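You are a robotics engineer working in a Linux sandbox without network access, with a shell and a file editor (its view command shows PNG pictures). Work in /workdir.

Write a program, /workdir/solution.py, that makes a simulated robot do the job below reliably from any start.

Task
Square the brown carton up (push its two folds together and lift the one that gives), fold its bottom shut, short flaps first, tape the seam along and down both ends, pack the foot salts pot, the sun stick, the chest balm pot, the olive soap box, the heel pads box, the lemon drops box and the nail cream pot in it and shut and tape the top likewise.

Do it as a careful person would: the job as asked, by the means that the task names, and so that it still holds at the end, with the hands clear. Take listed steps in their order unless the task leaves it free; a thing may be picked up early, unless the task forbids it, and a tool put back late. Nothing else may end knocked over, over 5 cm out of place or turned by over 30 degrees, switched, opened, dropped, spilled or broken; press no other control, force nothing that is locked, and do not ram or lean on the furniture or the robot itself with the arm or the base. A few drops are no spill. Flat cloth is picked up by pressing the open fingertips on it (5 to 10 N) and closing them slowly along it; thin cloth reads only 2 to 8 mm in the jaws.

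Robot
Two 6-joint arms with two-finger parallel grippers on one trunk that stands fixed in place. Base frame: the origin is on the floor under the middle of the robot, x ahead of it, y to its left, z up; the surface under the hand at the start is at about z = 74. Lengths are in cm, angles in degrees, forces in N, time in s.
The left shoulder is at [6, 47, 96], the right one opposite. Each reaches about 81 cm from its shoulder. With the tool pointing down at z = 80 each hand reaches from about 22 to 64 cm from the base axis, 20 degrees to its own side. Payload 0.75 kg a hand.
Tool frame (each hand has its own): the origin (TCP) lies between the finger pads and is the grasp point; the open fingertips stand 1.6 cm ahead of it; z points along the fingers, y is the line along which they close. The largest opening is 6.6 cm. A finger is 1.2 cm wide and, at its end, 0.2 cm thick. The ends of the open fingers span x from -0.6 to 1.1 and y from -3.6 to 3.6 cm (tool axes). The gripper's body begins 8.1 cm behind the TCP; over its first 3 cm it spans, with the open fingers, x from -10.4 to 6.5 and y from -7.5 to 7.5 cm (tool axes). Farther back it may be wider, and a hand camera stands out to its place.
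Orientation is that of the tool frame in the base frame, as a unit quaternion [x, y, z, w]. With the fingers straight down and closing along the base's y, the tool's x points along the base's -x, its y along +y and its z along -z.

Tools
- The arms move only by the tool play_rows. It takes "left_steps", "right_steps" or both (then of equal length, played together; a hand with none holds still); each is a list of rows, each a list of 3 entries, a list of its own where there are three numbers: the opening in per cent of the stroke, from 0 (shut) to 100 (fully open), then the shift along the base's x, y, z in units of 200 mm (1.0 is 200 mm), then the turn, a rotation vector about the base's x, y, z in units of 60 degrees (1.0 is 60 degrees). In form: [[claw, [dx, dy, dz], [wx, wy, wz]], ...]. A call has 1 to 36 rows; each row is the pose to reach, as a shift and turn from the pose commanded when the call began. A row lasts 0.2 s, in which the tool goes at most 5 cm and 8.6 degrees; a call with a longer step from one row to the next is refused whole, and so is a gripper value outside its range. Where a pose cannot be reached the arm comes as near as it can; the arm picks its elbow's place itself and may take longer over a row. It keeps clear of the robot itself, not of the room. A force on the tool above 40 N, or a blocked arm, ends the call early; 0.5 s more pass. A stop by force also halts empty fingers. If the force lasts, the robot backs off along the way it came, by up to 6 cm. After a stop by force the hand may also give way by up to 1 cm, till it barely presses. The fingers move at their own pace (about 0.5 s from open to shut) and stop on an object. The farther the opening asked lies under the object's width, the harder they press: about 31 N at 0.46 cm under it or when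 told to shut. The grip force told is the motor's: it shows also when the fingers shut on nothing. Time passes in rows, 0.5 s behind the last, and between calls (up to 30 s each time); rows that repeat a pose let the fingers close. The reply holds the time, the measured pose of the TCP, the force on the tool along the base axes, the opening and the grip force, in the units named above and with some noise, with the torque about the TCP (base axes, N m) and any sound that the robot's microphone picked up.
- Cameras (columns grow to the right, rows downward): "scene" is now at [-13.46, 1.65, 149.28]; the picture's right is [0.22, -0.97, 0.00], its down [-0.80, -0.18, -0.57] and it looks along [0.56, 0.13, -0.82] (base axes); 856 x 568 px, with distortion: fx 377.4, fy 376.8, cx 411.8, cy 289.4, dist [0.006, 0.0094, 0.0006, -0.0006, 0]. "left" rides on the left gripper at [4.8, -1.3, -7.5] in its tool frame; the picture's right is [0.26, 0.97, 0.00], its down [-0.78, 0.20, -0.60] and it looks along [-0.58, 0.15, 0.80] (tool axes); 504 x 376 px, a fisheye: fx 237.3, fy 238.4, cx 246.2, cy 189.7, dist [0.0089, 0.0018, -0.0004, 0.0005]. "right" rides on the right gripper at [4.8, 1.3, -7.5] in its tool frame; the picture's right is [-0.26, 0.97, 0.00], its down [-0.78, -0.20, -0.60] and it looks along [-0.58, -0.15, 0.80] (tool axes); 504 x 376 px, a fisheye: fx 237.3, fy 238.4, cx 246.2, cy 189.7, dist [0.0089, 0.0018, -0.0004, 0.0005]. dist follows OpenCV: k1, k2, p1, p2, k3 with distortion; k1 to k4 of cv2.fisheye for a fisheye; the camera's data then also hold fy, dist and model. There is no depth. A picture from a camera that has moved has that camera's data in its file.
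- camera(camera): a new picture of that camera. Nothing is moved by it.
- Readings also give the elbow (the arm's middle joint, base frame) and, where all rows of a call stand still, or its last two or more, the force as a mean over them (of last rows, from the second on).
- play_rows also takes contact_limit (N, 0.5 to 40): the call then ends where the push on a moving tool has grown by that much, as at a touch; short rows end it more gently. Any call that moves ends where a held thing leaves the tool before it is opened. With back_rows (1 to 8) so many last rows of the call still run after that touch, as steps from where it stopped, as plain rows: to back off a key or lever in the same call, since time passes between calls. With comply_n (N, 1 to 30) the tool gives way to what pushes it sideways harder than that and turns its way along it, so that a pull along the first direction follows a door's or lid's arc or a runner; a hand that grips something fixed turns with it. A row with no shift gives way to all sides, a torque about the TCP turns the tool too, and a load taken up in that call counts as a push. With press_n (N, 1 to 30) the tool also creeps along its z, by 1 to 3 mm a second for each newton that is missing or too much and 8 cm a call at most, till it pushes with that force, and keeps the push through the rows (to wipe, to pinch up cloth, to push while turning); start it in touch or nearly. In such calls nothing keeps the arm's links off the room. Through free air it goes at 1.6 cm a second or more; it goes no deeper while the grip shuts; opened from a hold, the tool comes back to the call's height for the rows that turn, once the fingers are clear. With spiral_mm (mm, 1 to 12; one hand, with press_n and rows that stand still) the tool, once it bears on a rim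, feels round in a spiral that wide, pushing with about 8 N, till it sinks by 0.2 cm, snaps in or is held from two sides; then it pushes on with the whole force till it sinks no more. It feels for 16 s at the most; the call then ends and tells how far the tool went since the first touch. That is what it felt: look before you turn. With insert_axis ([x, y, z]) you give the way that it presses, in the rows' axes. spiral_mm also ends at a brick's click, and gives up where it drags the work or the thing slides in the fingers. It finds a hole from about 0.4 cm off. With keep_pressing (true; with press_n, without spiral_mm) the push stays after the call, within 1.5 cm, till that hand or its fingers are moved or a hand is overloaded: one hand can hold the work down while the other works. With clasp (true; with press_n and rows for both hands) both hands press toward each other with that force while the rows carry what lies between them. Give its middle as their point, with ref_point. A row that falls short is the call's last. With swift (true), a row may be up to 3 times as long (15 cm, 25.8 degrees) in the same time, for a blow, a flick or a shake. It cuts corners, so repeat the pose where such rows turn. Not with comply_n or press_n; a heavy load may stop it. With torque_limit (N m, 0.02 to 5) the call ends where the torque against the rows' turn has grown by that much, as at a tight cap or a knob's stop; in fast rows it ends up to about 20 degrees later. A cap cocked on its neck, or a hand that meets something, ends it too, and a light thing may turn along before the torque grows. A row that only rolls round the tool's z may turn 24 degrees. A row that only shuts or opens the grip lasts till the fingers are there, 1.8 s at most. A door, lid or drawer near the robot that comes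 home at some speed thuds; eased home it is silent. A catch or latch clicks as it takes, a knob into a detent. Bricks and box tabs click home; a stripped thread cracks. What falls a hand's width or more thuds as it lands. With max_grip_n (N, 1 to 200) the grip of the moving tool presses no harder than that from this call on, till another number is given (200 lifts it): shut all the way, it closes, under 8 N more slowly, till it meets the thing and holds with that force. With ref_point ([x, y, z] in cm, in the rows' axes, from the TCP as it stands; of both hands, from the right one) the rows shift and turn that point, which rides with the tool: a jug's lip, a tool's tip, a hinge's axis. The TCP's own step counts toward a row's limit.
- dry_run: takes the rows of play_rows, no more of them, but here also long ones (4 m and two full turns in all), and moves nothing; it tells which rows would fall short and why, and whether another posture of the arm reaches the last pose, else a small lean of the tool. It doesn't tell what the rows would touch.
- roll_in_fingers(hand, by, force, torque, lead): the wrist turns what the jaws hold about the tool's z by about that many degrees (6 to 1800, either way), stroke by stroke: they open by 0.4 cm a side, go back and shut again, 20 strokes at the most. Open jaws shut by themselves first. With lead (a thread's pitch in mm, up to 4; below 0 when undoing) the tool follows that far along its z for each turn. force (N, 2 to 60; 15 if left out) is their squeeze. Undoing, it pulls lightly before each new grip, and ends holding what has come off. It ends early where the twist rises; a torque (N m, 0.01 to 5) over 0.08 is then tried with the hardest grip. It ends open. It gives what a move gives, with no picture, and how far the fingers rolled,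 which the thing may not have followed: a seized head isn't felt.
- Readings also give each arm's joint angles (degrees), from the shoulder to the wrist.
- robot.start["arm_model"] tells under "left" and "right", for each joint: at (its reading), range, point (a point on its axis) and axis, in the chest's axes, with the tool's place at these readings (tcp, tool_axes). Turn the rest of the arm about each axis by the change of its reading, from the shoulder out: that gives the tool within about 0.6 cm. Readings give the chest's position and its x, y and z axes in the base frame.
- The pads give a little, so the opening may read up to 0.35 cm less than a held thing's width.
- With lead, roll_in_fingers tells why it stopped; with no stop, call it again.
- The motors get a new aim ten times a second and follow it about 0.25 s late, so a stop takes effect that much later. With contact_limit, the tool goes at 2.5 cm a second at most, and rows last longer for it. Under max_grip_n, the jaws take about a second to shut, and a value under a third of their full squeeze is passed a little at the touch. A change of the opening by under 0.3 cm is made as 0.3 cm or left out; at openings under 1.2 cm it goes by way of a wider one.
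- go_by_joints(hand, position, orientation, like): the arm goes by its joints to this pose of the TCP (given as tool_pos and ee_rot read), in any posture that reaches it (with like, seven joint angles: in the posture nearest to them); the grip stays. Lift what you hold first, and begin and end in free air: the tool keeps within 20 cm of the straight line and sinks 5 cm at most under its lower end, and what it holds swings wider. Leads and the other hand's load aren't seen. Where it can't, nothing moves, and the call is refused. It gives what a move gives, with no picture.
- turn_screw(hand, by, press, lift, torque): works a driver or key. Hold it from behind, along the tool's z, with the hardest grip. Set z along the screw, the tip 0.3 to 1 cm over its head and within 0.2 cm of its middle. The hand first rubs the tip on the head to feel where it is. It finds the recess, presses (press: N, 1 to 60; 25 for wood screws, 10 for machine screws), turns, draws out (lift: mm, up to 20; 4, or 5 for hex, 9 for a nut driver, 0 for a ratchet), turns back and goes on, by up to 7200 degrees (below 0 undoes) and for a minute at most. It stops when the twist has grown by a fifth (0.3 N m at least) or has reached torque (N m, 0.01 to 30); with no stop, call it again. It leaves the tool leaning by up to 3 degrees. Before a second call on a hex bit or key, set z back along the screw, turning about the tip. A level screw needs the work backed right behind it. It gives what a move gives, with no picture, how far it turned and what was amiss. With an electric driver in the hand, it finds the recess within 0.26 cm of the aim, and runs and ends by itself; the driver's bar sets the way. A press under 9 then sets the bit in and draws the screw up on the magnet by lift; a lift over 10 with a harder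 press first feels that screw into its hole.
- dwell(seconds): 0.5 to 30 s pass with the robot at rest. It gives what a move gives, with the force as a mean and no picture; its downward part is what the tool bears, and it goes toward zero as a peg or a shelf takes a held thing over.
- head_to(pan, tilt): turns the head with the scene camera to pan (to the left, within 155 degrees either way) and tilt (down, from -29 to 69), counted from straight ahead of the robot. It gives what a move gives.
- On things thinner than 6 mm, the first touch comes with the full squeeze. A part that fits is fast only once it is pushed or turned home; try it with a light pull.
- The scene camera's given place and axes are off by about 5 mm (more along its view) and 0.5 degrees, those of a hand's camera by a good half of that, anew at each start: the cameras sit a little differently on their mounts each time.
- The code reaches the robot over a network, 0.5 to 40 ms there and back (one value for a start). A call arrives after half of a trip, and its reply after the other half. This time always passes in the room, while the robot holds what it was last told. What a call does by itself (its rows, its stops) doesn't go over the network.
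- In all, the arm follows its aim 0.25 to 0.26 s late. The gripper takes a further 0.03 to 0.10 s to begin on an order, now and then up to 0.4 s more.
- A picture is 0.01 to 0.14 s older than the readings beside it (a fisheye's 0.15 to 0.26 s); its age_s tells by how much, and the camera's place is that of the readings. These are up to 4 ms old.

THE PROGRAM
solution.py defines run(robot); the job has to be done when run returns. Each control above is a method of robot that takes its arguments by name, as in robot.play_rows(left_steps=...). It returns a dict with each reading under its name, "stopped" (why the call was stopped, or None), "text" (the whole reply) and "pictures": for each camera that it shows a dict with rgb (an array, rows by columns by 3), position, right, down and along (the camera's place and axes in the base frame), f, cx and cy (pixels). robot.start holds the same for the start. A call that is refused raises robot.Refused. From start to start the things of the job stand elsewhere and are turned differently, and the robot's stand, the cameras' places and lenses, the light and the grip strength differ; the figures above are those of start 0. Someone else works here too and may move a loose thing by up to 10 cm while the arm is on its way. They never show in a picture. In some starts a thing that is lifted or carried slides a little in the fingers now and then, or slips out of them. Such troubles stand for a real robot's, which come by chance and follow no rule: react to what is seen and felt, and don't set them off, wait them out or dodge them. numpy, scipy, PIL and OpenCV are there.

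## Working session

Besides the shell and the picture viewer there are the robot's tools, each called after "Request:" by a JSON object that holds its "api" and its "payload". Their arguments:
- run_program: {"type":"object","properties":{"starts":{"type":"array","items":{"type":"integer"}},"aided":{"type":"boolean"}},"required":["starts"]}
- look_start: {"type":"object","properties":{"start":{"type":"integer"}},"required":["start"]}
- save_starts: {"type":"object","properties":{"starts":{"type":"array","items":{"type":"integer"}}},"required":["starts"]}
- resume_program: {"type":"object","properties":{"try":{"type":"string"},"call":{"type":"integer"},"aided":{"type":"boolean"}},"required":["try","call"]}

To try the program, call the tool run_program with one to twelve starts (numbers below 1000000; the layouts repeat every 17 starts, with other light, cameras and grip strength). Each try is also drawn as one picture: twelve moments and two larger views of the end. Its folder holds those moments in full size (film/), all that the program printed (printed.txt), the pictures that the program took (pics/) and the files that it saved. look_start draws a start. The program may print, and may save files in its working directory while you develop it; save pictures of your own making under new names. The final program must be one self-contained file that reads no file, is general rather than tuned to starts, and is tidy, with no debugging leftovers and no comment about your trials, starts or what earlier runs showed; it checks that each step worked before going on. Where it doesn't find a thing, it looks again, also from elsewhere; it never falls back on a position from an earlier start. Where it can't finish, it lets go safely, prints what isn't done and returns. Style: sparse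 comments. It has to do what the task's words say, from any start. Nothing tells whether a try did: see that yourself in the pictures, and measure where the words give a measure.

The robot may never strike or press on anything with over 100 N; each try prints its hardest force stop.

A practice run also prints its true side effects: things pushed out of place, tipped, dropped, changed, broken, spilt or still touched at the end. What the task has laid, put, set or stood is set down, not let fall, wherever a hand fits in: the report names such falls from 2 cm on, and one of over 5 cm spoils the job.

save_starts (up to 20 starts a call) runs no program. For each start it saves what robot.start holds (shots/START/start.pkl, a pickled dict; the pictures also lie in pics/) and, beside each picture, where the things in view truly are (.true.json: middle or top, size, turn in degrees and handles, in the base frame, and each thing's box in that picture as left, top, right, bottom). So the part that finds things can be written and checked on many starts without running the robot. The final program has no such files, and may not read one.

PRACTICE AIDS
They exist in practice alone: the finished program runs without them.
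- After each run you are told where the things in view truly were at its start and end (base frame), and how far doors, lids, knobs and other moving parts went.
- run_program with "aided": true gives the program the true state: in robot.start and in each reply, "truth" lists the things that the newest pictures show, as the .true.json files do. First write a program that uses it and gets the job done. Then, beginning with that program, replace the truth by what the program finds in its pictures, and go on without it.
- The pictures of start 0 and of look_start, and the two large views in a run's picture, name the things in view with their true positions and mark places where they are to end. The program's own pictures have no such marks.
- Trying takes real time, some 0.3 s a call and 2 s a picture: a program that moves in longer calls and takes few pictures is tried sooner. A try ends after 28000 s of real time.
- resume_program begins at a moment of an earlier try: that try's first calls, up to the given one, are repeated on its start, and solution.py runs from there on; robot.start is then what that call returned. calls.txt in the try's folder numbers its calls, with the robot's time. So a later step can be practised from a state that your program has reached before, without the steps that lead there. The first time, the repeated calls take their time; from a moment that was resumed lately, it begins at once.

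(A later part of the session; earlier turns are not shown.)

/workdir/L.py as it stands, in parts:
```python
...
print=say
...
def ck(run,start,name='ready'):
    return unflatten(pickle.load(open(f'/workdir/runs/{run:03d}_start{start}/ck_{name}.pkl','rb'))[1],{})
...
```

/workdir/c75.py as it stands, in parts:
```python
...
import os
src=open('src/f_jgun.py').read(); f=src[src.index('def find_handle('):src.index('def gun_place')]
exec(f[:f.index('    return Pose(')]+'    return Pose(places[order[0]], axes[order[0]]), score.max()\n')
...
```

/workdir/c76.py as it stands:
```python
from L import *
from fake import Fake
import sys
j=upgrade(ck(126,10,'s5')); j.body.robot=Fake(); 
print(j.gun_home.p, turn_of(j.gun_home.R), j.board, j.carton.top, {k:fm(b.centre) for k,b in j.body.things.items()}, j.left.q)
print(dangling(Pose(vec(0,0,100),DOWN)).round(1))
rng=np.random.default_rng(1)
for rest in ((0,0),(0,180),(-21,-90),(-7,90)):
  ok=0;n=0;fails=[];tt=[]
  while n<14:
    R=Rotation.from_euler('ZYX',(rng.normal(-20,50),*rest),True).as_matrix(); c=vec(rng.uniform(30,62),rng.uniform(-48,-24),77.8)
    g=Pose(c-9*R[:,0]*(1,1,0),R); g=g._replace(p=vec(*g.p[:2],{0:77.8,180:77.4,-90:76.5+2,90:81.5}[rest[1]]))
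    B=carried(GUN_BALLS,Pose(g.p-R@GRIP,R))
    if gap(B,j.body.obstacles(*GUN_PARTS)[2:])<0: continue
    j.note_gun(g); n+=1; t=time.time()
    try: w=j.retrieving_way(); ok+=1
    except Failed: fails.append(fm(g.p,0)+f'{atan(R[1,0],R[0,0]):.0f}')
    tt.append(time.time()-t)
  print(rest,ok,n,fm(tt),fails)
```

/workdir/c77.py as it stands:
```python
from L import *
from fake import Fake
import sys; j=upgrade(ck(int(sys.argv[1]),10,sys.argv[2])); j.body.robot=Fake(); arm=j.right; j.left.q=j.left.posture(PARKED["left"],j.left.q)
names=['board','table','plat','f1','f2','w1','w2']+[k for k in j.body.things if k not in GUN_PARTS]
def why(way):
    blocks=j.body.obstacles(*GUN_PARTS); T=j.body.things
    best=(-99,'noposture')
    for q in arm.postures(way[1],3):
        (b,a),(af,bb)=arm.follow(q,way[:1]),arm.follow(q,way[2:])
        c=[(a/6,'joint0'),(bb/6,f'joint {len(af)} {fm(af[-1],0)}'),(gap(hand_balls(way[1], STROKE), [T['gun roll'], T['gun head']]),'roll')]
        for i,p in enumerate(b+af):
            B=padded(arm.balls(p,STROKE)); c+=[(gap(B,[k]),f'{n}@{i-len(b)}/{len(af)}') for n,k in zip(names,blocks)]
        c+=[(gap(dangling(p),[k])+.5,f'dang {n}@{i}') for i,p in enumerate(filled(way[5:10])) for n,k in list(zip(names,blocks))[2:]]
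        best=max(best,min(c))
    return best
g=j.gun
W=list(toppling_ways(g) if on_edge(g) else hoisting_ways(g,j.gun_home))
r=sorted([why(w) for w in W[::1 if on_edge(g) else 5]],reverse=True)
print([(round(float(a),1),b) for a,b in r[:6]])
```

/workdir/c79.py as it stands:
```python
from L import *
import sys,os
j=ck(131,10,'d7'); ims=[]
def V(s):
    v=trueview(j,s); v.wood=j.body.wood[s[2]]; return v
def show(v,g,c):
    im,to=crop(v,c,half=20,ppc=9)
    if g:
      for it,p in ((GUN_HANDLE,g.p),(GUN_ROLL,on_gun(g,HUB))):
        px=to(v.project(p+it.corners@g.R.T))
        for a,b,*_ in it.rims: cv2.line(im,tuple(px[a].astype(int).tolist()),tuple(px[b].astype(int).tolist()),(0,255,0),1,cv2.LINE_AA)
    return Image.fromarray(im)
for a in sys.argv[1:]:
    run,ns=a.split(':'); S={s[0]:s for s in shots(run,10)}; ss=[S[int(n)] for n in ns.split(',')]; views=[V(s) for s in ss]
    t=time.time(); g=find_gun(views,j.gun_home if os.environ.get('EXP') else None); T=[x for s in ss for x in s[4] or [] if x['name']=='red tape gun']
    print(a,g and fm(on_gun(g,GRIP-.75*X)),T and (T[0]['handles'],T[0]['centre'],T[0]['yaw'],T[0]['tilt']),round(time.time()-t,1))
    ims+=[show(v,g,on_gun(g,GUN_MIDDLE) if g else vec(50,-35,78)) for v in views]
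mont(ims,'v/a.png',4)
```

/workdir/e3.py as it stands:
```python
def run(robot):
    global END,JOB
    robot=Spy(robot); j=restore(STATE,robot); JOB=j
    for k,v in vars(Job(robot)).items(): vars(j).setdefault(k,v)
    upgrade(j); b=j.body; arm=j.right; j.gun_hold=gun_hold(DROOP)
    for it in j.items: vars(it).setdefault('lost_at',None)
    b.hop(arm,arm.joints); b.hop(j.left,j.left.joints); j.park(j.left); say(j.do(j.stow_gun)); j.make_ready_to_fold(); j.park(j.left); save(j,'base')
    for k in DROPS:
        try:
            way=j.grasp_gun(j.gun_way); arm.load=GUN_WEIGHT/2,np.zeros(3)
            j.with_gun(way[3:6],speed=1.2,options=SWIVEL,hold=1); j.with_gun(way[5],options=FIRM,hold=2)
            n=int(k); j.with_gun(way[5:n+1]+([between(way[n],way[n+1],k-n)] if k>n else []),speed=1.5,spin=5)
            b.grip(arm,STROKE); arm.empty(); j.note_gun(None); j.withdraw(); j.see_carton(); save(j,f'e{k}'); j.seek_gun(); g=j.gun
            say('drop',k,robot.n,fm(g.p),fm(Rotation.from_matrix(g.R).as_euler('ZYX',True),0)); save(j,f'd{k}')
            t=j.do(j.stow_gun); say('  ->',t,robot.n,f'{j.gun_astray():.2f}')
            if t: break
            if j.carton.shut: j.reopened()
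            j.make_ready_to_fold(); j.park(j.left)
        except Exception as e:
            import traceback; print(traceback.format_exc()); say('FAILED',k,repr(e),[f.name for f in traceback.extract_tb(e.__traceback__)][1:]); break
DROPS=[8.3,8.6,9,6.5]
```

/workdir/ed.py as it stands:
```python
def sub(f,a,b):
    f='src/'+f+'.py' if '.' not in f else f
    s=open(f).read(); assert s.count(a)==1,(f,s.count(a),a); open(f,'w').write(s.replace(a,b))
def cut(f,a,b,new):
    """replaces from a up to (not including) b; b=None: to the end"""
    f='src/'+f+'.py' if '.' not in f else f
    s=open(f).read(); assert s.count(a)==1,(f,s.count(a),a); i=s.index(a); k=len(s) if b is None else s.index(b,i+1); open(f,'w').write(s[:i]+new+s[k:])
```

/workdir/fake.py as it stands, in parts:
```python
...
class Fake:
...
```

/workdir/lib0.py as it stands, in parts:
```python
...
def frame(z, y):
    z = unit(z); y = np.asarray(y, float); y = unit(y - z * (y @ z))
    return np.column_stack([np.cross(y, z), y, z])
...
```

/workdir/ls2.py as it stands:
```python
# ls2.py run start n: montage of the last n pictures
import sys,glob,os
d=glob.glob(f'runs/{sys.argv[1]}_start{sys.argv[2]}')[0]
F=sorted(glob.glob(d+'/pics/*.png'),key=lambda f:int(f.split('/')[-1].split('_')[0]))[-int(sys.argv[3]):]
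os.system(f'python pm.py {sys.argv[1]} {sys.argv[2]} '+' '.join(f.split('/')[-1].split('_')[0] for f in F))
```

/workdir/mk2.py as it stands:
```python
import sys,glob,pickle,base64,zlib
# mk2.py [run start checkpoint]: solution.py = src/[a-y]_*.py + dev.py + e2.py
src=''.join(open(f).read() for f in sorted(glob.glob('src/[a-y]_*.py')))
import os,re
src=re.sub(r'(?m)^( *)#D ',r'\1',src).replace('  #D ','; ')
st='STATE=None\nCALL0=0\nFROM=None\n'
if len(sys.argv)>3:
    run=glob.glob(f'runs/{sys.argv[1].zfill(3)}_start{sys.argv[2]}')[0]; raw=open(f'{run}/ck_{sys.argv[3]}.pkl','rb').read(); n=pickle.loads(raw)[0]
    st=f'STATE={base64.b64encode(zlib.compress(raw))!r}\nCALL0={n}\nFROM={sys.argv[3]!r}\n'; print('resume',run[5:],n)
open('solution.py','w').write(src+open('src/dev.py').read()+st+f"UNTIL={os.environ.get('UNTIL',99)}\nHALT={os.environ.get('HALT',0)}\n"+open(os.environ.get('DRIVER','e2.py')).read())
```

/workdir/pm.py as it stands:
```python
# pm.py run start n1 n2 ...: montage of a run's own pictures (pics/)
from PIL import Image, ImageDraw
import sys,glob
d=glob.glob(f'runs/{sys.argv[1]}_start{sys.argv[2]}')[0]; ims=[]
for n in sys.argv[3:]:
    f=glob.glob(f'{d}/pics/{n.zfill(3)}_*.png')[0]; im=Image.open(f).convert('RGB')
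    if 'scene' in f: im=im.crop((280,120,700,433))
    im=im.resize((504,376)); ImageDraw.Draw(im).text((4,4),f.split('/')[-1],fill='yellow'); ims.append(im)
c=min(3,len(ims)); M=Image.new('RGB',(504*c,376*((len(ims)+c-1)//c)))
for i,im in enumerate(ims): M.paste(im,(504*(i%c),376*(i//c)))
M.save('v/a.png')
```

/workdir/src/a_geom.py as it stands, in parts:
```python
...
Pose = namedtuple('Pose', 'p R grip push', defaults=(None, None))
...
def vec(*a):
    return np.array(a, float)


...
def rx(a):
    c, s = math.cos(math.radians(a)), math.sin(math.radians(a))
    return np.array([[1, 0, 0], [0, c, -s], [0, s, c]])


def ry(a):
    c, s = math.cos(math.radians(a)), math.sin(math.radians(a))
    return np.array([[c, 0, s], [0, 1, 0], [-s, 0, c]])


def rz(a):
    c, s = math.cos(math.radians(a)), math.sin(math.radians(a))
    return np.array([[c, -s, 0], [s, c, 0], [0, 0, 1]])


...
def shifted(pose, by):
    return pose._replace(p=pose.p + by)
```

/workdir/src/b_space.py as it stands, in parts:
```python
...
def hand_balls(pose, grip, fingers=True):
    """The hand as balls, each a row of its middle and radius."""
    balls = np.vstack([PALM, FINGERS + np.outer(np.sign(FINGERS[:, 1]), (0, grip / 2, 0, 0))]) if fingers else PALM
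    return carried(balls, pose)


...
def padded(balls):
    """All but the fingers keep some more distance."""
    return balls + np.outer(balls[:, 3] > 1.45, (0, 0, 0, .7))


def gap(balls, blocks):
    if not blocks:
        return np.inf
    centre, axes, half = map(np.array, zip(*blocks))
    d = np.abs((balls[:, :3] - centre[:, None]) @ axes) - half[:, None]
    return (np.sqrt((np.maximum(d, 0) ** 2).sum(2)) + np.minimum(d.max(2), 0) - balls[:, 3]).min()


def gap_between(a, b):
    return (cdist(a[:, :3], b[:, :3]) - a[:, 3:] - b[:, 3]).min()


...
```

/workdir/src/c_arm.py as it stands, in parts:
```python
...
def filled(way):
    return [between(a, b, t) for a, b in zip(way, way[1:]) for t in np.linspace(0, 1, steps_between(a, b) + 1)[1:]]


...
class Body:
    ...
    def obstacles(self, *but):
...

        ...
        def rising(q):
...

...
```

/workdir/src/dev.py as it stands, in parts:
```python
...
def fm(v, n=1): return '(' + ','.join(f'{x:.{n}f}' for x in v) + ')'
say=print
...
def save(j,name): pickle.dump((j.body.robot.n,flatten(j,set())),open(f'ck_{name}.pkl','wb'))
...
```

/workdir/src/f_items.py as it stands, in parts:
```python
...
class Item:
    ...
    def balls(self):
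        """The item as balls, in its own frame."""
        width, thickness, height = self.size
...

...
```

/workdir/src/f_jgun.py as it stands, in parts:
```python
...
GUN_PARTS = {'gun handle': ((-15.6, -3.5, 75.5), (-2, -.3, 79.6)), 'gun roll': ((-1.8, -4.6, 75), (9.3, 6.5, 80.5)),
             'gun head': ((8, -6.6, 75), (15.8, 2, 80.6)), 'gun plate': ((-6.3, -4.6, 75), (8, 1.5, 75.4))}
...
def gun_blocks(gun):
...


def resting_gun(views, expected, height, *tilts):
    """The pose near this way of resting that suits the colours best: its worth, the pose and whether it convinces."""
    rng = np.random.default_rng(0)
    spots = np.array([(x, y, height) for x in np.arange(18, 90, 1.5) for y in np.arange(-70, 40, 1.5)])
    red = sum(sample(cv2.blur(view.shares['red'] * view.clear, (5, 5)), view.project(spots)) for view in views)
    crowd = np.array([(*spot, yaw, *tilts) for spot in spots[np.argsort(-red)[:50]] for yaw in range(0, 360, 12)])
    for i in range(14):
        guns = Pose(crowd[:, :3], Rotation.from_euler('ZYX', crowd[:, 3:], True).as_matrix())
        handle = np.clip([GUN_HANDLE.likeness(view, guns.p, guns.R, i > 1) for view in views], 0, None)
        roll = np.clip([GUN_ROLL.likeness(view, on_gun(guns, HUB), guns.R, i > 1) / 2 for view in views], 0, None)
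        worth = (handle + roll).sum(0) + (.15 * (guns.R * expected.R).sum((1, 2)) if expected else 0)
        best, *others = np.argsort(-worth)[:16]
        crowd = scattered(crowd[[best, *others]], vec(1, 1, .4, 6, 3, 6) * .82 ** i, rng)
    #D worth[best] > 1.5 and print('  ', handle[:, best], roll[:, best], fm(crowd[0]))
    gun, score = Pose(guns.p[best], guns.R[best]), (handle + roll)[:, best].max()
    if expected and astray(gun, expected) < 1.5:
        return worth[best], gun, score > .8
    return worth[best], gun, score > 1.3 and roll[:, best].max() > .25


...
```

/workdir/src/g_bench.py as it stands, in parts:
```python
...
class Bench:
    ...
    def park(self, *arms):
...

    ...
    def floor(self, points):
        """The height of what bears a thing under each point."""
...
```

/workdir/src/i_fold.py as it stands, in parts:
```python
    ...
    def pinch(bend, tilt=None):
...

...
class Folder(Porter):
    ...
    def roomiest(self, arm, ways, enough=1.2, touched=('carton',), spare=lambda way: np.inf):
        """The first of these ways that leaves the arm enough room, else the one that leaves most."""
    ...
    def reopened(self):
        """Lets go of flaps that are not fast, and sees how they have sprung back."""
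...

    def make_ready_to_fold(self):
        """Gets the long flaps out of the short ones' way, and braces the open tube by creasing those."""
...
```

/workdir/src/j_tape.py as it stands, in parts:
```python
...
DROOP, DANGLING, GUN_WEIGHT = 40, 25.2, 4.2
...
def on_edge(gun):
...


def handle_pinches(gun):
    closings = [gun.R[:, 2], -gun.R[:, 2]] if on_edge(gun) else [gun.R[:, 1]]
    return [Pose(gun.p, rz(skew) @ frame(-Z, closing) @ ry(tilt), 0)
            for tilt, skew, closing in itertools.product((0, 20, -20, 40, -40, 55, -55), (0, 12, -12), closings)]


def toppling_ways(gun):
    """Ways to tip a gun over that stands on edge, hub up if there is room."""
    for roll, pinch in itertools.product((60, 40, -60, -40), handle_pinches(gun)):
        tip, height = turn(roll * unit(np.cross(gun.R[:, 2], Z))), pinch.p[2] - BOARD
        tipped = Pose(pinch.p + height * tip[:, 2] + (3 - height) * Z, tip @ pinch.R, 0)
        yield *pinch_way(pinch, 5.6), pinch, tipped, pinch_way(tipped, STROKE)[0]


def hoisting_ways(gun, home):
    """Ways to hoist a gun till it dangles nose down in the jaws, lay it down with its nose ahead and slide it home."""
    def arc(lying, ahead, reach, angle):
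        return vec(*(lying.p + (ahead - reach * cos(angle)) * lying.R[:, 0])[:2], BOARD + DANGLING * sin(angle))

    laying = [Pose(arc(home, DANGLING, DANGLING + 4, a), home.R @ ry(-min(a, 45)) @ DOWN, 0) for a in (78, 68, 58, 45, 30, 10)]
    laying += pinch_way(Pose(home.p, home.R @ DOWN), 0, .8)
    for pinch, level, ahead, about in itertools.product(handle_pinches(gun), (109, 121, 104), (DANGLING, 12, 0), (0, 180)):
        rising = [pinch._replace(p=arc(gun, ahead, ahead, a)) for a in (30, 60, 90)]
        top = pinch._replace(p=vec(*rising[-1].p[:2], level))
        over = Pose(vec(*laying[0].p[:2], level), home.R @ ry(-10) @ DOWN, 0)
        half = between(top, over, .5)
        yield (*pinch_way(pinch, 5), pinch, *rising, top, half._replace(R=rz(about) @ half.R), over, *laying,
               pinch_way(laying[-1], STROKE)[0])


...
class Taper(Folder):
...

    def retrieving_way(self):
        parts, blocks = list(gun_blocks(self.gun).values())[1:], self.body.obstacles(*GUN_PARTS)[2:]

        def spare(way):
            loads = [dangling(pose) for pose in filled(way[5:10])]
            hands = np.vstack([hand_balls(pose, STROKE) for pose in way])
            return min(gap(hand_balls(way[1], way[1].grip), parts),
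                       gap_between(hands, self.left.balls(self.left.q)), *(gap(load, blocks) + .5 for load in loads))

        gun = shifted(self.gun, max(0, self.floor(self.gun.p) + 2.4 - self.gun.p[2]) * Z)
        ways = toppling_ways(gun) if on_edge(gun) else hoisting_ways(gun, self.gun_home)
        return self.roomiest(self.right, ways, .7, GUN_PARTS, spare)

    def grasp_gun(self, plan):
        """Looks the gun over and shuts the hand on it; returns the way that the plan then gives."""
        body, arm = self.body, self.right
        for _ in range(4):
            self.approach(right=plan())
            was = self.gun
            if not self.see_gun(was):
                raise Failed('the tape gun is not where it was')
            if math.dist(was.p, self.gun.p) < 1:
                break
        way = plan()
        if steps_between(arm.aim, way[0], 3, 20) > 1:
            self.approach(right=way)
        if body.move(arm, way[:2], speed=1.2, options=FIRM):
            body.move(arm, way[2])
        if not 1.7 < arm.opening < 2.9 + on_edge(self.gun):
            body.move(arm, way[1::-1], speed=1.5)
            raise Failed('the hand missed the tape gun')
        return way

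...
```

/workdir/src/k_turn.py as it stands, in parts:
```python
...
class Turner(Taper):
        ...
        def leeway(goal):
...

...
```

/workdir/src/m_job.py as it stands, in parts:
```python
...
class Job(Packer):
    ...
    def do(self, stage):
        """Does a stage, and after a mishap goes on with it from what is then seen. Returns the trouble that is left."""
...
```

```bash
cd /workdir && python - <<'EOF'
from ed import *
f='src/f_jgun.py'
sub(f,"""        worth = (handle + roll).sum(0) + (.15 * (guns.R * expected.R).sum((1, 2)) if expected else 0)
""","""        worth = (handle + roll).sum(0) - (((crowd[:, 4:] - tilts) / 50) ** 2).sum(1)
        if expected:
            worth += .15 * (guns.R * expected.R).sum((1, 2))
""")
sub('e3.py',"say(j.do(j.stow_gun)); j.make_ready_to_fold(); j.park(j.left); save(j,'base')","say(j.do(j.stow_gun)); j.reopened(); j.park(j.left)")
sub('e3.py',"DROPS=[8.3,8.6,9,6.5]","DROPS=[6.5,7.5,9,8.5,8]")
EOF
python c80.py; python c79.py 134:505,506 131:516,517 131:520,521 | grep :; DRIVER=e3.py python mk2.py 131 10 d7
```

```text
101_start0 | G 0.00 4.9 3.8 3.9 1.9 2.6 h(2.2,1.4) r(1.1,0.2)
103_start3 | G 0.00 5.1 4.0 4.1 1.9 2.9 h(2.4,1.4) r(1.1,0.1)
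104_start10 | 0.00 3.5 2.6 3.4 1.8 2.5 h(2.2) r(1.3)
106_start11 | G 0.00 4.9 3.9 3.9 1.9 2.8 h(2.4,1.4) r(1.1,0.1)
108_start14 | G 0.00 5.2 4.1 4.1 1.9 2.8 h(2.4,1.5) r(1.2,0.1)
109_start9 | 0.00 3.8 3.1 3.6 1.9 2.6 h(2.4) r(1.4)
112_start16 | G 0.00 5.2 4.2 4.3 1.9 2.7 h(2.4,1.5) r(1.1,0.1)
116_start25 | G 0.00 4.8 3.6 3.8 1.8 2.6 h(2.2,1.4) r(1.2,0.1)
126_start10 | G 0.00 4.5 3.5 3.7 1.7 2.3 h(2.2,1.4) r(1.0,0.0)
130_start46 | 0.00 3.8 3.0 3.8 1.9 2.7 h(2.4) r(1.4)
134:505,506 (50.6,-8.0,77.1) ([[49.6, -8.4, 77.0]], [49.8, -17.9, 77.6], -78.0, 176) 0.7
131:516,517 (50.3,-42.8,91.0) ([[49.1, -43.2, 90.8]], [50.8, -47.8, 82.7], -70.0, 90) 0.7
131:520,521 (51.0,-42.9,90.6) ([[49.1, -43.2, 90.8]], [50.8, -47.8, 82.7], -70.0, 90) 0.8
resume 131_start10 461
```

Request:
{"api": "resume_program", "payload": {"try": "131_start10", "call": 461, "aided": true}}

```text
start 10: the program ran to its end; ended at 758 s after 36 calls; force stops 0; side effects: pk gun is still touched; picture: runs/137_start10/film.png
truly, at the start (base frame, cm): foot salts pot middle [70.1, 21.8, 77.7], turned 72.0 degrees; brown carton inside top [36.7, 8.5, 82.7], turned -89.0 degrees; sun stick middle [51.7, -22.4, 78.8], turned -165.0 degrees; chest balm pot middle [47.2, 36.0, 77.0], turned 31.0 degrees; olive soap box middle [34.9, 35.7, 78.6], turned -119.0 degrees; heel pads box middle [61.7, -5.1, 76.3], turned -89.0 degrees; lemon drops box middle [29.6, -26.9, 77.9], turned 7.0 degrees; nail cream pot middle [39.9, 23.8, 77.4], turned -113.0 degrees; brown carton back bottom flap middle [32.6, -6.6, 76.0], turned to 0.0 degrees (shut 90.0, open 0.0); brown carton back wall middle [41.5, -6.4, 76.0], turned to 178.0 degrees (shut 90.0, open 0.0); packing board middle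 [41.3, 1.1, 74.4], turned -89.0 degrees; brown carton front bottom flap middle [32.2, 8.4, 75.1], turned to 0.0 degrees (shut 90.0, open 0.0); brown carton back top flap middle [50.4, -6.2, 76.0], turned to 0.0 degrees (shut 90.0, open 0.0); brown carton left bottom flap middle [32.5, 11.9, 75.7], turned to 0.0 degrees (shut 90.0, open 0.0); brown carton left wall middle [41.0, 12.1, 75.7], turned to 2.0 degrees (shut 90.0, open 0.0); brown carton front top flap middle [50.0, 8.8, 75.1], turned to 0.0 degrees (shut 90.0, open 0.0)
truly, at the end (base frame, cm): brown carton middle [28.3, -19.2, 87.5], turned -48.0 degrees; foot salts pot middle [53.7, 43.3, 78.6], turned 135.0 degrees; sun stick middle [41.4, -50.4, 77.9], turned -165.0 degrees; chest balm pot middle [45.7, 43.3, 77.0], turned 121.0 degrees; olive soap box middle [29.6, 35.1, 78.6], turned -1.0 degrees; heel pads box middle [49.1, -50.0, 77.5], turned 92.0 degrees; lemon drops box middle [33.5, -50.4, 77.0], turned 180.0 degrees; nail cream pot middle [31.1, 43.1, 77.4], turned 8.0 degrees; red tape gun middle [43.2, -38.0, 77.8], turned -2.0 degrees; brown carton right top flap middle [41.4, -22.4, 79.1], turned to -0.0 degrees (shut 90.0, open 0.0); brown carton right wall middle [41.5, -22.4, 87.5], turned to 89.9 degrees (shut 90.0, open 0.0); brown carton front top flap middle [28.3, -19.2, 78.7], turned to 1.1 degrees (shut 90.0, open 0.0); brown carton right bottom flap middle [38.9, -19.6, 92.4], turned to 87.1 degrees (shut 90.0, open 0.0); brown carton front bottom flap middle [30.5, -17.2, 95.0], turned to 51.9 degrees (shut 90.0, open 0.0); brown carton back top flap middle [39.7, -9.0, 78.7], turned to -0.1 degrees (shut 90.0, open 0.0); brown carton back wall middle [39.7, -9.0, 87.5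], turned to 90.1 degrees (shut 90.0, open 0.0)
truly, parts that move: brown carton back bottom flap turns from 90 (shut) to 0 (open) degrees: 0 at the start, 0 to 51.9 on the way, 51.9 at the end; brown carton back wall turns from 90 (shut) to 0 (open) degrees: 178 at the start, 90.1 to 178 on the way, 90.1 at the end; brown carton front bottom flap turns from 90 (shut) to 0 (open) degrees: 0 at the start, 0 to 52 on the way, 51.9 at the end; brown carton back top flap turns from 90 (shut) to 0 (open) degrees: 0 at the start, -0.1 to 0 on the way, -0.1 at the end; brown carton left bottom flap turns from 90 (shut) to 0 (open) degrees: 0 at the start, 0 to 87.1 on the way, 87.1 at the end; brown carton left wall turns from 90 (shut) to 0 (open) degrees: 2 at the start, 2 to 89.9 on the way, 89.9 at the end; brown carton front top flap turns from 90 (shut) to 0 (open) degrees: 0 at the start, 0 to 1.1 on the way, 1.1 at the end; brown carton right bottom flap turns from 90 (shut) to 0 (open) degrees: 87.1 at the start, 87.1 to 87.1 on the way, 87.1 at the end
None
FAILED 6.5 NameError("name 'SWIVEL' is not defined") []
```

```bash
cd /workdir && grep -v "^  " runs/137_start10/log.txt | cut -c1-150
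```

```text
471 gun (27.5,-31.4,77.8) (-25,0,0) astray 1.84 true [25.9, -31.4, 77.8] [35.1, -33.7, 77.8] -24.0 0
way (28.9,-32.1,87.5) (32.9,-34.0,96.7) (38.4,-36.5,100.1) (38.4,-36.5,109.0) (46.6,-38.1,109.0) (54.8,-39.8,109.0) (54.8,-39.8,99.5) (0.0,0.0,-24.8)
481 gun (35.5,-38.9,77.8) (-3,0,0) astray 0.03 true [33.8, -39.3, 77.8] [43.2, -37.9, 77.8] -2.0 0
488 seen (35.0,-13.8,42.2,0.5,52.1,88.8,53.0,89.5) 110 | a=90 bb=52 fb=52 lb=87 rb=87 C[28.3, -19.2, 87.5] y-48.0 t90
495 gun (35.2,-38.9,77.8) (-3,0,0) astray 0.08 true [33.8, -39.3, 77.8] [43.2, -37.9, 77.8] -2.0 0
Traceback (most recent call last):
NameError: name 'SWIVEL' is not defined
```

```bash
cd /workdir && python - <<'EOF'
from ed import *
f='src/f_jgun.py'
sub(f,"""        if expected:
            worth += .15 * (guns.R * expected.R).sum((1, 2))
""","""        worth += .15 * (guns.R * expected.R).sum((1, 2)) if expected else .3 * np.abs(guns.R[:, 2, 2])
""")
sub('e3.py',"options=SWIVEL","options={'max_grip_n':10}")
EOF
DRIVER=e3.py python mk2.py 131 10 d7
```

```text
resume 131_start10 461
```

Request:
{"api": "resume_program", "payload": {"try": "131_start10", "call": 461, "aided": true}}

```text
start 10: the program ran to its end; ended at 960 s after 162 calls; force stops 0; side effects: none; picture: runs/138_start10/film.png
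truly, at the start (base frame, cm): foot salts pot middle [70.1, 21.8, 77.7], turned 72.0 degrees; brown carton inside top [36.7, 8.5, 82.7], turned -89.0 degrees; sun stick middle [51.7, -22.4, 78.8], turned -165.0 degrees; chest balm pot middle [47.2, 36.0, 77.0], turned 31.0 degrees; olive soap box middle [34.9, 35.7, 78.6], turned -119.0 degrees; heel pads box middle [61.7, -5.1, 76.3], turned -89.0 degrees; lemon drops box middle [29.6, -26.9, 77.9], turned 7.0 degrees; nail cream pot middle [39.9, 23.8, 77.4], turned -113.0 degrees; brown carton back bottom flap middle [32.6, -6.6, 76.0], turned to 0.0 degrees (shut 90.0, open 0.0); brown carton back wall middle [41.5, -6.4, 76.0], turned to 178.0 degrees (shut 90.0, open 0.0); packing board middle [41.3, 1.1, 74.4], turned -89.0 degrees; brown carton front bottom flap middle [32.2, 8.4, 75.1], turned to 0.0 degrees (shut 90.0, open 0.0); brown carton back top flap middle [50.4, -6.2, 76.0], turned to 0.0 degrees (shut 90.0, open 0.0); brown carton left bottom flap middle [32.5, 11.9, 75.7], turned to 0.0 degrees (shut 90.0, open 0.0); brown carton left wall middle [41.0, 12.1, 75.7], turned to 2.0 degrees (shut 90.0, open 0.0); brown carton front top flap middle [50.0, 8.8, 75.1], turned to 0.0 degrees (shut 90.0, open 0.0)
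truly, at the end (base frame, cm): brown carton middle [24.2, -10.1, 87.5], turned -52.0 degrees; foot salts pot middle [53.7, 43.3, 78.6], turned 135.0 degrees; sun stick middle [41.4, -50.4, 77.9], turned -165.0 degrees; chest balm pot middle [45.7, 43.3, 77.0], turned 121.0 degrees; olive soap box middle [29.6, 35.1, 78.6], turned -1.0 degrees; heel pads box middle [49.1, -50.0, 77.5], turned 92.0 degrees; lemon drops box middle [33.5, -50.4, 77.0], turned 180.0 degrees; nail cream pot middle [31.1, 43.1, 77.4], turned 8.0 degrees; red tape gun middle [31.1, -21.7, 79.6], turned -43.0 degrees; brown carton right bottom flap middle [34.8, -11.2, 92.4], turned to 87.1 degrees (shut 90.0, open 0.0); brown carton right wall middle [37.2, -14.3, 87.5], turned to 89.9 degrees (shut 90.0, open 0.0); brown carton front bottom flap middle [26.6, -8.2, 95.0], turned to 51.7 degrees (shut 90.0, open 0.0); brown carton right top flap middle [37.1, -14.2, 79.1], turned to 0.6 degrees (shut 90.0, open 0.0); brown carton back bottom flap middle [34.0, -2.5, 95.0], turned to 51.7 degrees (shut 90.0, open 0.0); brown carton front top flap middle [24.3, -10.0, 78.7], turned to 0.7 degrees (shut 90.0, open 0.0); brown carton left wall middle [23.5, 3.5, 87.5], turned to 89.9 degrees (shut 90.0, open 0.0)
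truly, parts that move: brown carton back bottom flap turns from 90 (shut) to 0 (open) degrees: 0 at the start, 0 to 51.9 on the way, 51.7 at the end; brown carton back wall turns from 90 (shut) to 0 (open) degrees: 178 at the start, 90.1 to 178 on the way, 90.1 at the end; brown carton front bottom flap turns from 90 (shut) to 0 (open) degrees: 0 at the start, 0 to 52 on the way, 51.7 at the end; brown carton back top flap turns from 90 (shut) to 0 (open) degrees: 0 at the start, -0.1 to 0 on the way, -0.1 at the end; brown carton left bottom flap turns from 90 (shut) to 0 (open) degrees: 0 at the start, 0 to 87.1 on the way, 87.1 at the end; brown carton left wall turns from 90 (shut) to 0 (open) degrees: 2 at the start, 2 to 89.9 on the way, 89.9 at the end; brown carton front top flap turns from 90 (shut) to 0 (open) degrees: 0 at the start, 0 to 1.1 on the way, 0.7 at the end; brown carton right bottom flap turns from 90 (shut) to 0 (open) degrees: 87.1 at the start, 87.1 to 87.1 on the way, 87.1 at the end
None
drop 6.5 521 (28.3,-32.0,77.8) (-19,0,0)
  -> None 536 0.03
drop 7.5 570 (26.2,-16.3,79.6) (-41,-18,-84)
Once more: the right arm has no room at the gun handle.
Once more: the right arm has no room at the gun handle.
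Once more: the right arm has no room at the gun handle.
  -> the right arm has no room at the gun handle 623 3.89
```

```bash
cd /workdir && grep -v "^  " runs/138_start10/log.txt | cut -c1-150 | tail -n +5
```

```text
495 gun (35.1,-39.0,77.8) (-2,0,0) astray 0.11 true [33.6, -39.3, 77.8] [43.0, -37.9, 77.8] -2.0 0
516 seen (34.9,-13.8,42.1,0.3,52.2,89.0,53.2,95.4) 111 | a=90 bb=52 fb=52 lb=87 rb=87 C[28.3, -19.2, 87.5] y-48.0 t90
521 gun (28.3,-32.0,77.8) (-19,0,0) astray 1.70 true [26.8, -32.2, 77.8] [36.2, -33.6, 77.8] -19.0 0
526 gun (28.4,-32.1,77.8) (-19,0,0) astray 1.67 true [26.8, -32.2, 77.8] [36.2, -33.6, 77.8] -19.0 0
way (29.9,-32.6,87.5) (34.0,-34.1,96.7) (39.7,-36.1,100.1) (39.7,-36.1,109.0) (47.2,-37.9,109.0) (54.8,-39.8,109.0) (54.8,-39.8,99.5) (0.0,0.0,-19.4)
536 gun (35.6,-39.0,77.8) (-3,0,0) astray 0.03 true [33.9, -39.4, 77.8] [43.3, -38.0, 77.8] -2.0 0
541 gun (35.3,-39.0,77.8) (-3,0,0) astray 0.06 true [33.9, -39.4, 77.8] [43.3, -38.0, 77.8] -2.0 0
562 seen (31.2,-5.1,38.1,-0.4,52.0,90.0,49.9,92.5) 94 | a=90 bb=52 fb=52 lb=87 rb=87 C[24.2, -10.1, 87.5] y-52.0 t90
570 gun (26.2,-16.3,79.6) (-41,-18,-84) astray 3.89 true [24.3, -15.4, 77.4] [31.1, -21.7, 79.6] -43.0 90
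585 seen (31.2,-5.0,38.2,0.1,52.3,-18.2,48.6,88.0) 90 | a=90 bb=52 fb=52 lb=87 rb=87 C[24.2, -10.1, 87.5] y-52.0 t90
Once more: the right arm has no room at the gun handle.
600 seen (31.2,-5.0,38.1,0.2,52.4,-17.7,47.5,93.3) 91 | a=90 bb=52 fb=52 lb=87 rb=87 C[24.2, -10.1, 87.5] y-52.0 t90
Once more: the right arm has no room at the gun handle.
615 seen (31.2,-5.1,37.9,0.1,52.5,-18.3,47.3,93.4) 92 | a=90 bb=52 fb=52 lb=87 rb=87 C[24.2, -10.1, 87.5] y-52.0 t90
Once more: the right arm has no room at the gun handle.
```

```bash
cd /workdir && python ls2.py 138 10 3; python c77.py 138 c615
```

```text
[(-3.2, 'carton@-4/13'), (-3.2, 'carton@-4/11'), (-3.2, 'carton@-4/13'), (-3.2, 'carton@-4/11'), (-3.2, 'carton@-3/13'), (-3.2, 'carton@-3/11')]
```

View /workdir/v/a.png

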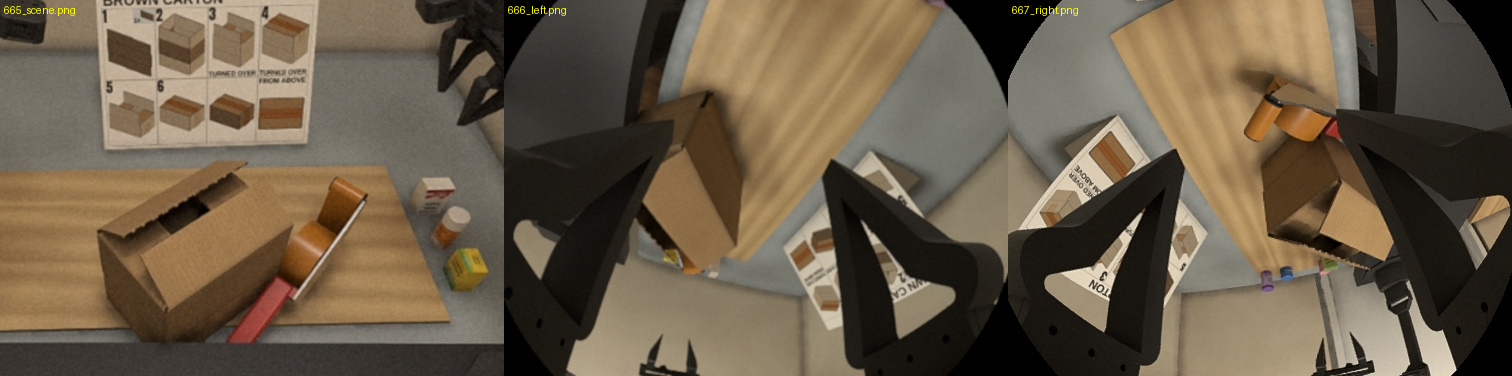

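```bash
cd /workdir && python - <<'EOF'
from ed import *
f='src/j_tape.py'
cut(f,"def handle_pinches(","def toppling_ways(",'''def handle_pinches(gun):
    """Poses that pinch the handle, each with the tool's axes that bring the jaws level."""
    closings = [gun.R[:, 2], -gun.R[:, 2]] if on_edge(gun) else [gun.R[:, 1]]
    for lean, tilt, skew, closing in itertools.product((0, 27, -27), (0, 20, -20, 40, -40, 55, -55), (0, 12, -12), closings):
        R = rz(skew) @ frame(-Z, closing)
        yield Pose(gun.p, R @ rx(lean) @ ry(tilt), 0), R @ ry(tilt)


''')
sub(f,"for roll, pinch in","for roll, (pinch, R) in")
sub(f,"tip @ pinch.R, 0)","tip @ R, 0)")
sub(f,"for pinch, level, ahead, about in itertools.product(handle_pinches(gun), (109, 121, 104), (DANGLING, 12, 0), (0, 180)):","for (pinch, R), z, ahead, about in itertools.product(handle_pinches(gun), (109, 121, 104), (DANGLING, 12, 0), (0, 180)):")
sub(f,"""        rising = [pinch._replace(p=arc(gun, ahead, ahead, a)) for a in (30, 60, 90)]
        top = pinch._replace(p=vec(*rising[-1].p[:2], level))
        over = Pose(vec(*laying[0].p[:2], level),""","""        rising = [Pose(arc(gun, ahead, ahead, a), R, 0) for a in (30, 60, 90)]
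        top = Pose(vec(*rising[-1].p[:2], z), R, 0)
        over = Pose(vec(*laying[0].p[:2], z),""")
cut(f,"    def retrieving_way(","    def grasp_gun(",'''    def retrieving_way(self):
        """The hand and the gun may brush the carton, which gives way."""
        carton, touched = self.body.things['carton'], (*GUN_PARTS, 'carton')
        blocks = [*self.body.obstacles(*touched)[2:], carton._replace(half=carton.half - (2, 2, 0))]
        parts = list(gun_blocks(self.gun).values())[1:]

        def spare(way):
            hands = np.vstack([hand_balls(pose, way[1].grip) for pose in filled(way)])
            return min(gap(hand_balls(way[1], way[1].grip), parts), gap_between(hands, self.left.balls(self.left.q)),
                       gap(np.vstack([hands, *map(dangling, filled(way[5:10]))]), blocks))

        gun = shifted(self.gun, max(0, self.floor(self.gun.p) + 2.4 - self.gun.p[2]) * Z)
        ways = toppling_ways(gun) if on_edge(gun) else hoisting_ways(gun, self.gun_home)
        return self.roomiest(self.right, ways, .7, touched, spare)

''')
sub('e3.py',"DROPS=[6.5,7.5,9,8.5,8]","DROPS=[9,8.5,8,7.5]")
sub('e3.py',"j.reopened(); j.park(j.left)\n","j.make_ready_to_fold(); j.park(j.left)\n")
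EOF
python c76.py | tail -4; python - <<'EOF'
from L import *
from fake import Fake
j=ck(138,10,'d7.5'); j.body.robot=Fake(); t=time.time(); w=j.retrieving_way(); print([fm(p.p)+fm(p.R[:,2],2) for p in w],time.time()-t)
EOF
DRIVER=e3.py python mk2.py 138 10 d7.5
```

```text
logger gunseen AttributeError("'Fake' object has no attribute 'T'")
logger gunseen AttributeError("'Fake' object has no attribute 'T'")
logger gunseen AttributeError("'Fake' object has no attribute 'T'")
(-7, 90) 14 14 (1.1,0.3,1.0,0.4,0.3,0.3,0.1,0.3,1.2,0.3,0.4,0.5,1.1,1.2) []
resume 138_start10 570Traceback (most recent call last):
  File "<stdin>", line 3, in <module>
  File "<string>", line 2242, in retrieving_way
  File "<string>", line 1826, in roomiest
L.Failed: the right arm has no room at the gun handle
```

```bash
cd /workdir && python - <<'EOF'
from L import *
from fake import Fake
j=ck(138,10,'d7.5'); j.body.robot=Fake(); c=j.body.things['carton']; print(c.centre,c.half,(j.gun.p-c.centre)@c.axes, j.carton.flaps)
parts = list(gun_blocks(j.gun).values())[1:]; B=j.body.obstacles(*GUN_PARTS,'carton'); out=[]
for w in toppling_ways(j.gun):
    hands = np.vstack([hand_balls(pose, w[1].grip) for pose in filled(w)])
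    r=(gap(hand_balls(w[1],w[1].grip),parts),gap(hands,[c])+2,gap(hands,B),j.leeway(j.right,w,[],0)); out.append((min(r),fm(r),fm(w[1].R[:,2],2),fm(w[3].R[:,2],2)))
for o in sorted(out,reverse=True)[:8]: print(o)
EOF
```

```text
[31.19 -5.09 86.29] [ 7.9  11.46 11.58] [-10.82  -5.76  -6.71] [51.99 90.05 49.92 92.47]
(np.float64(-0.25815600464850297), '(0.5,1.5,-0.3,3.0)', '(0.12,0.53,-0.84)', '(0.16,0.72,-0.67)')
(np.float64(-0.7289289646852863), '(-0.7,1.5,-0.3,3.0)', '(0.12,0.53,-0.84)', '(0.16,0.72,-0.67)')
(-1, '(1.2,1.5,-0.9,-1.0)', '(0.29,0.35,-0.89)', '(0.41,0.50,-0.77)')
(-1, '(1.2,1.5,-0.9,-1.0)', '(0.29,0.35,-0.89)', '(0.41,0.50,-0.77)')
(-1, '(0.5,1.6,-0.3,-1.0)', '(0.21,0.40,-0.89)', '(0.41,0.50,-0.77)')
(-1, '(0.5,1.6,-0.3,-1.0)', '(0.21,0.40,-0.89)', '(0.41,0.50,-0.77)')
(np.float64(-1.0610507458360576), '(-1.1,1.0,0.7,4.7)', '(-0.13,0.72,-0.68)', '(-0.11,0.86,-0.50)')
(np.float64(-1.0610507458360576), '(-1.1,1.0,-0.3,4.1)', '(-0.13,0.72,-0.68)', '(-0.03,0.96,-0.27)')
```

```bash
cd /workdir && sed -i 's/(0, 27, -27)/(0, 21, -21)/' src/j_tape.py && python c76.py | grep -v logger | tail -4; python - <<'EOF'
from L import *
from fake import Fake
j=ck(138,10,'d7.5'); j.body.robot=Fake(); t=time.time(); w=j.retrieving_way(); print([fm(p.p)+fm(p.R[:,2],2) for p in w],time.time()-t)
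EOF
DRIVER=e3.py python mk2.py 138 10 d7.5
```

```text
(0, 0) 13 14 (14.6,0.1,0.1,0.0,0.1,0.1,0.1,0.8,0.2,0.0,0.2,0.0,0.1,0.1) ['(51,-44,78)-3']
(0, 180) 11 14 (0.8,5.4,1.5,15.7,0.9,14.9,14.8,14.8,15.1,14.3,15.0,15.2,14.9,14.7) ['(40,-28,77)7', '(59,-16,77)-77', '(56,-25,77)-54']
(-21, -90) 12 14 (0.3,0.3,1.2,0.4,0.4,1.3,1.2,0.1,1.2,0.3,0.9,0.4,0.8,1.1) ['(43,-45,78)8', '(60,-52,78)79']
(-7, 90) 14 14 (1.1,0.3,1.0,0.4,0.3,0.3,0.1,0.5,1.1,0.3,0.4,0.5,1.1,1.1) []
resume 138_start10 570Traceback (most recent call last):
  File "<stdin>", line 3, in <module>
  File "<string>", line 2242, in retrieving_way
  File "<string>", line 1826, in roomiest
L.Failed: the right arm has no room at the gun handle
```

```bash
cd /workdir && cat > c81.py <<'EOF'
from L import *
from fake import Fake
j=ck(138,10,'d7.5'); j.body.robot=Fake(); c=j.body.things['carton']
parts = list(gun_blocks(j.gun).values())[1:]; B=j.body.obstacles(*GUN_PARTS,'carton'); out=[]
for w in toppling_ways(j.gun):
    H=[hand_balls(pose, w[1].grip) for pose in w]; hands=np.vstack(H)
    r=(*[gap(H[1],[p]) for p in parts],gap(hands,[c])+2,*[gap(padded(h),B) for h in H],j.leeway(j.right,w,[],0)); out.append((round(min(r),1),fm(r),fm(w[1].R[:,2],2),fm(w[3].R[:,2],2)))
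for o in sorted(out,reverse=True)[:8]: print(o)
EOF
python c81.py
```

```text
(np.float64(-0.9), '(0.0,0.5,0.0,1.1,4.4,1.4,1.4,-0.9,2.1,1.9)', '(0.05,0.48,-0.88)', '(0.16,0.72,-0.67)')
(-1, '(3.2,3.2,1.0,1.1,3.7,1.1,1.1,-0.9,1.6,-1.0)', '(0.23,0.28,-0.93)', '(0.41,0.50,-0.77)')
(-1, '(2.8,2.4,0.3,1.0,4.4,1.8,1.8,-0.4,1.8,-1.0)', '(0.16,0.32,-0.93)', '(0.41,0.50,-0.77)')
(-1, '(1.5,7.8,1.0,1.1,3.7,1.1,1.1,-0.9,1.6,-1.0)', '(0.23,0.28,-0.93)', '(0.41,0.50,-0.77)')
(-1, '(1.2,7.4,0.3,1.0,4.4,1.8,1.8,-0.4,1.8,-1.0)', '(0.16,0.32,-0.93)', '(0.41,0.50,-0.77)')
(np.float64(-1.0), '(-1.0,6.5,-1.0,1.1,4.4,1.4,1.4,-0.9,2.1,1.9)', '(0.05,0.48,-0.88)', '(0.16,0.72,-0.67)')
(np.float64(-1.3), '(3.0,4.7,1.7,1.3,3.1,0.8,0.8,-1.3,1.4,-1.0)', '(0.28,0.22,-0.93)', '(0.41,0.50,-0.77)')
(np.float64(-1.3), '(1.9,8.6,1.7,1.3,3.1,0.8,0.8,-1.3,1.4,-1.0)', '(0.28,0.22,-0.93)', '(0.41,0.50,-0.77)')
```

```bash
cd /workdir && sed -i 's/(3 - height) \* Z/(5 - height) * Z/; s/(0, 21, -21)/(0, 25, -25)/' src/j_tape.py && python c81.py | head -2; DRIVER=e3.py python mk2.py 138 10 d7.5
```

```text
(np.float64(0.3), '(0.4,1.1,0.4,1.4,3.9,0.7,0.7,0.3,3.3,3.2)', '(0.09,0.52,-0.85)', '(0.16,0.72,-0.67)')
(np.float64(-0.5), '(4.6,11.8,2.5,1.5,1.2,-0.5,-0.5,-0.3,3.1,5.4)', '(0.52,-0.02,-0.85)', '(0.61,0.21,-0.77)')
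resume 138_start10 570
```

Request:
{"api": "resume_program", "payload": {"try": "138_start10", "call": 570, "aided": true}}

```text
start 10: the program crashed; ended at 982 s after 69 calls; force stops 0; side effects: none; picture: runs/139_start10/film.png
truly, at the start (base frame, cm): foot salts pot middle [70.1, 21.8, 77.7], turned 72.0 degrees; brown carton inside top [36.7, 8.5, 82.7], turned -89.0 degrees; sun stick middle [51.7, -22.4, 78.8], turned -165.0 degrees; chest balm pot middle [47.2, 36.0, 77.0], turned 31.0 degrees; olive soap box middle [34.9, 35.7, 78.6], turned -119.0 degrees; heel pads box middle [61.7, -5.1, 76.3], turned -89.0 degrees; lemon drops box middle [29.6, -26.9, 77.9], turned 7.0 degrees; nail cream pot middle [39.9, 23.8, 77.4], turned -113.0 degrees; brown carton back bottom flap middle [32.6, -6.6, 76.0], turned to 0.0 degrees (shut 90.0, open 0.0); brown carton back wall middle [41.5, -6.4, 76.0], turned to 178.0 degrees (shut 90.0, open 0.0); packing board middle [41.3, 1.1, 74.4], turned -89.0 degrees; brown carton front bottom flap middle [32.2, 8.4, 75.1], turned to 0.0 degrees (shut 90.0, open 0.0); brown carton back top flap middle [50.4, -6.2, 76.0], turned to 0.0 degrees (shut 90.0, open 0.0); brown carton left bottom flap middle [32.5, 11.9, 75.7], turned to 0.0 degrees (shut 90.0, open 0.0); brown carton left wall middle [41.0, 12.1, 75.7], turned to 2.0 degrees (shut 90.0, open 0.0); brown carton front top flap middle [50.0, 8.8, 75.1], turned to 0.0 degrees (shut 90.0, open 0.0)
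truly, at the end (base frame, cm): brown carton middle [24.2, -10.1, 87.5], turned -52.0 degrees; foot salts pot middle [53.7, 43.3, 78.6], turned 135.0 degrees; sun stick middle [41.4, -50.4, 77.9], turned -165.0 degrees; chest balm pot middle [45.7, 43.3, 77.0], turned 121.0 degrees; olive soap box middle [29.6, 35.1, 78.6], turned -1.0 degrees; heel pads box middle [49.1, -50.0, 77.5], turned 92.0 degrees; lemon drops box middle [33.5, -50.4, 77.0], turned 180.0 degrees; nail cream pot middle [31.1, 43.1, 77.4], turned 8.0 degrees; red tape gun middle [31.1, -21.7, 79.6], turned -43.0 degrees; brown carton right bottom flap middle [34.8, -11.2, 92.4], turned to 87.1 degrees (shut 90.0, open 0.0); brown carton right wall middle [37.2, -14.3, 87.5], turned to 89.9 degrees (shut 90.0, open 0.0); brown carton front bottom flap middle [26.6, -8.2, 95.0], turned to 51.7 degrees (shut 90.0, open 0.0); brown carton right top flap middle [37.1, -14.2, 79.1], turned to 0.6 degrees (shut 90.0, open 0.0); brown carton back bottom flap middle [34.0, -2.5, 95.0], turned to 51.7 degrees (shut 90.0, open 0.0); brown carton front top flap middle [24.3, -10.0, 78.7], turned to 0.7 degrees (shut 90.0, open 0.0); brown carton left wall middle [23.5, 3.5, 87.5], turned to 89.9 degrees (shut 90.0, open 0.0)
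truly, parts that move: brown carton back bottom flap turns from 90 (shut) to 0 (open) degrees: 0 at the start, 0 to 51.9 on the way, 51.7 at the end; brown carton back wall turns from 90 (shut) to 0 (open) degrees: 178 at the start, 90.1 to 178 on the way, 90.1 at the end; brown carton front bottom flap turns from 90 (shut) to 0 (open) degrees: 0 at the start, 0 to 52 on the way, 51.7 at the end; brown carton back top flap turns from 90 (shut) to 0 (open) degrees: 0 at the start, -0.1 to 0 on the way, -0.1 at the end; brown carton left bottom flap turns from 90 (shut) to 0 (open) degrees: 0 at the start, 0 to 87.1 on the way, 87.1 at the end; brown carton left wall turns from 90 (shut) to 0 (open) degrees: 2 at the start, 2 to 89.9 on the way, 89.9 at the end; brown carton front top flap turns from 90 (shut) to 0 (open) degrees: 0 at the start, 0 to 1.1 on the way, 0.7 at the end; brown carton right bottom flap turns from 90 (shut) to 0 (open) degrees: 87.1 at the start, 87.1 to 87.1 on the way, 87.1 at the end
Once more: the right arm has no room at the gun handle.
Once more: the right arm has no room at the gun handle.
Once more: the right arm has no room at the gun handle.
the right arm has no room at the gun handle
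Traceback (most recent call last):
  File "solution.py", line 2740, in run
    b.hop(arm,arm.joints); b.hop(j.left,j.left.joints); j.park(j.left); say(j.do(j.stow_gun)); j.make_ready_to_fold(); j.park(j.left)
                                                                                               ~~~~~~~~~~~~~~~~~~~~^^
  File "solution.py", line 2064, in make_ready_to_fold
    self.put_in_place(roughly=True)
    ~~~~~~~~~~~~~~~~~^^^^^^^^^^^^^^
  File "solution.py", line 2490, in put_in_place
    self.clasp_and_move([goal])
    ~~~~~~~~~~~~~~~~~~~^^^^^^^^
  File "solution.py", line 2444, in clasp_and_move
    raise Failed('the arms have no room to move the carton')
<run_path>.Failed: the arms have no room to move the carton
```

```bash
cd /workdir && grep -v "^  " runs/139_start10/log.txt | cut -c1-150
```

```text
580 gun (26.9,-16.2,77.6) (-39,-14,-80) astray 3.81 true [24.3, -15.4, 77.4] [31.1, -21.7, 79.6] -43.0 90
586 gun (26.2,-15.6,77.6) (-39,-16,-77) astray 4.00 true [24.3, -15.4, 77.4] [31.1, -21.7, 79.6] -43.0 90
601 seen (31.2,-5.1,37.9,0.2,52.3,-17.9,50.2,92.5) 91 | a=90 bb=52 fb=52 lb=87 rb=87 C[24.2, -10.1, 87.5] y-52.0 t90
Once more: the right arm has no room at the gun handle.
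616 seen (31.2,-5.1,38.1,-0.1,52.1,-18.3,50.1,91.8) 90 | a=90 bb=52 fb=52 lb=87 rb=87 C[24.2, -10.1, 87.5] y-52.0 t90
Once more: the right arm has no room at the gun handle.
631 seen (31.2,-5.1,38.0,0.1,52.3,-17.9,49.9,91.6) 90 | a=90 bb=52 fb=52 lb=87 rb=87 C[24.2, -10.1, 87.5] y-52.0 t90
Once more: the right arm has no room at the gun handle.
```

```bash
cd /workdir && python - <<'EOF'
from ed import *
sub('e3.py',"DROPS=[9,8.5,8,7.5]","DROPS=[8,9,8.5,7.8]")
sub('e3.py',"say(j.do(j.stow_gun)); j.make_ready_to_fold(); j.park(j.left)","say(j.do(j.stow_gun)); j.reopened(); j.park(j.left)")
EOF
DRIVER=e3.py python mk2.py 131 10 d7
```

```text
resume 131_start10 461
```

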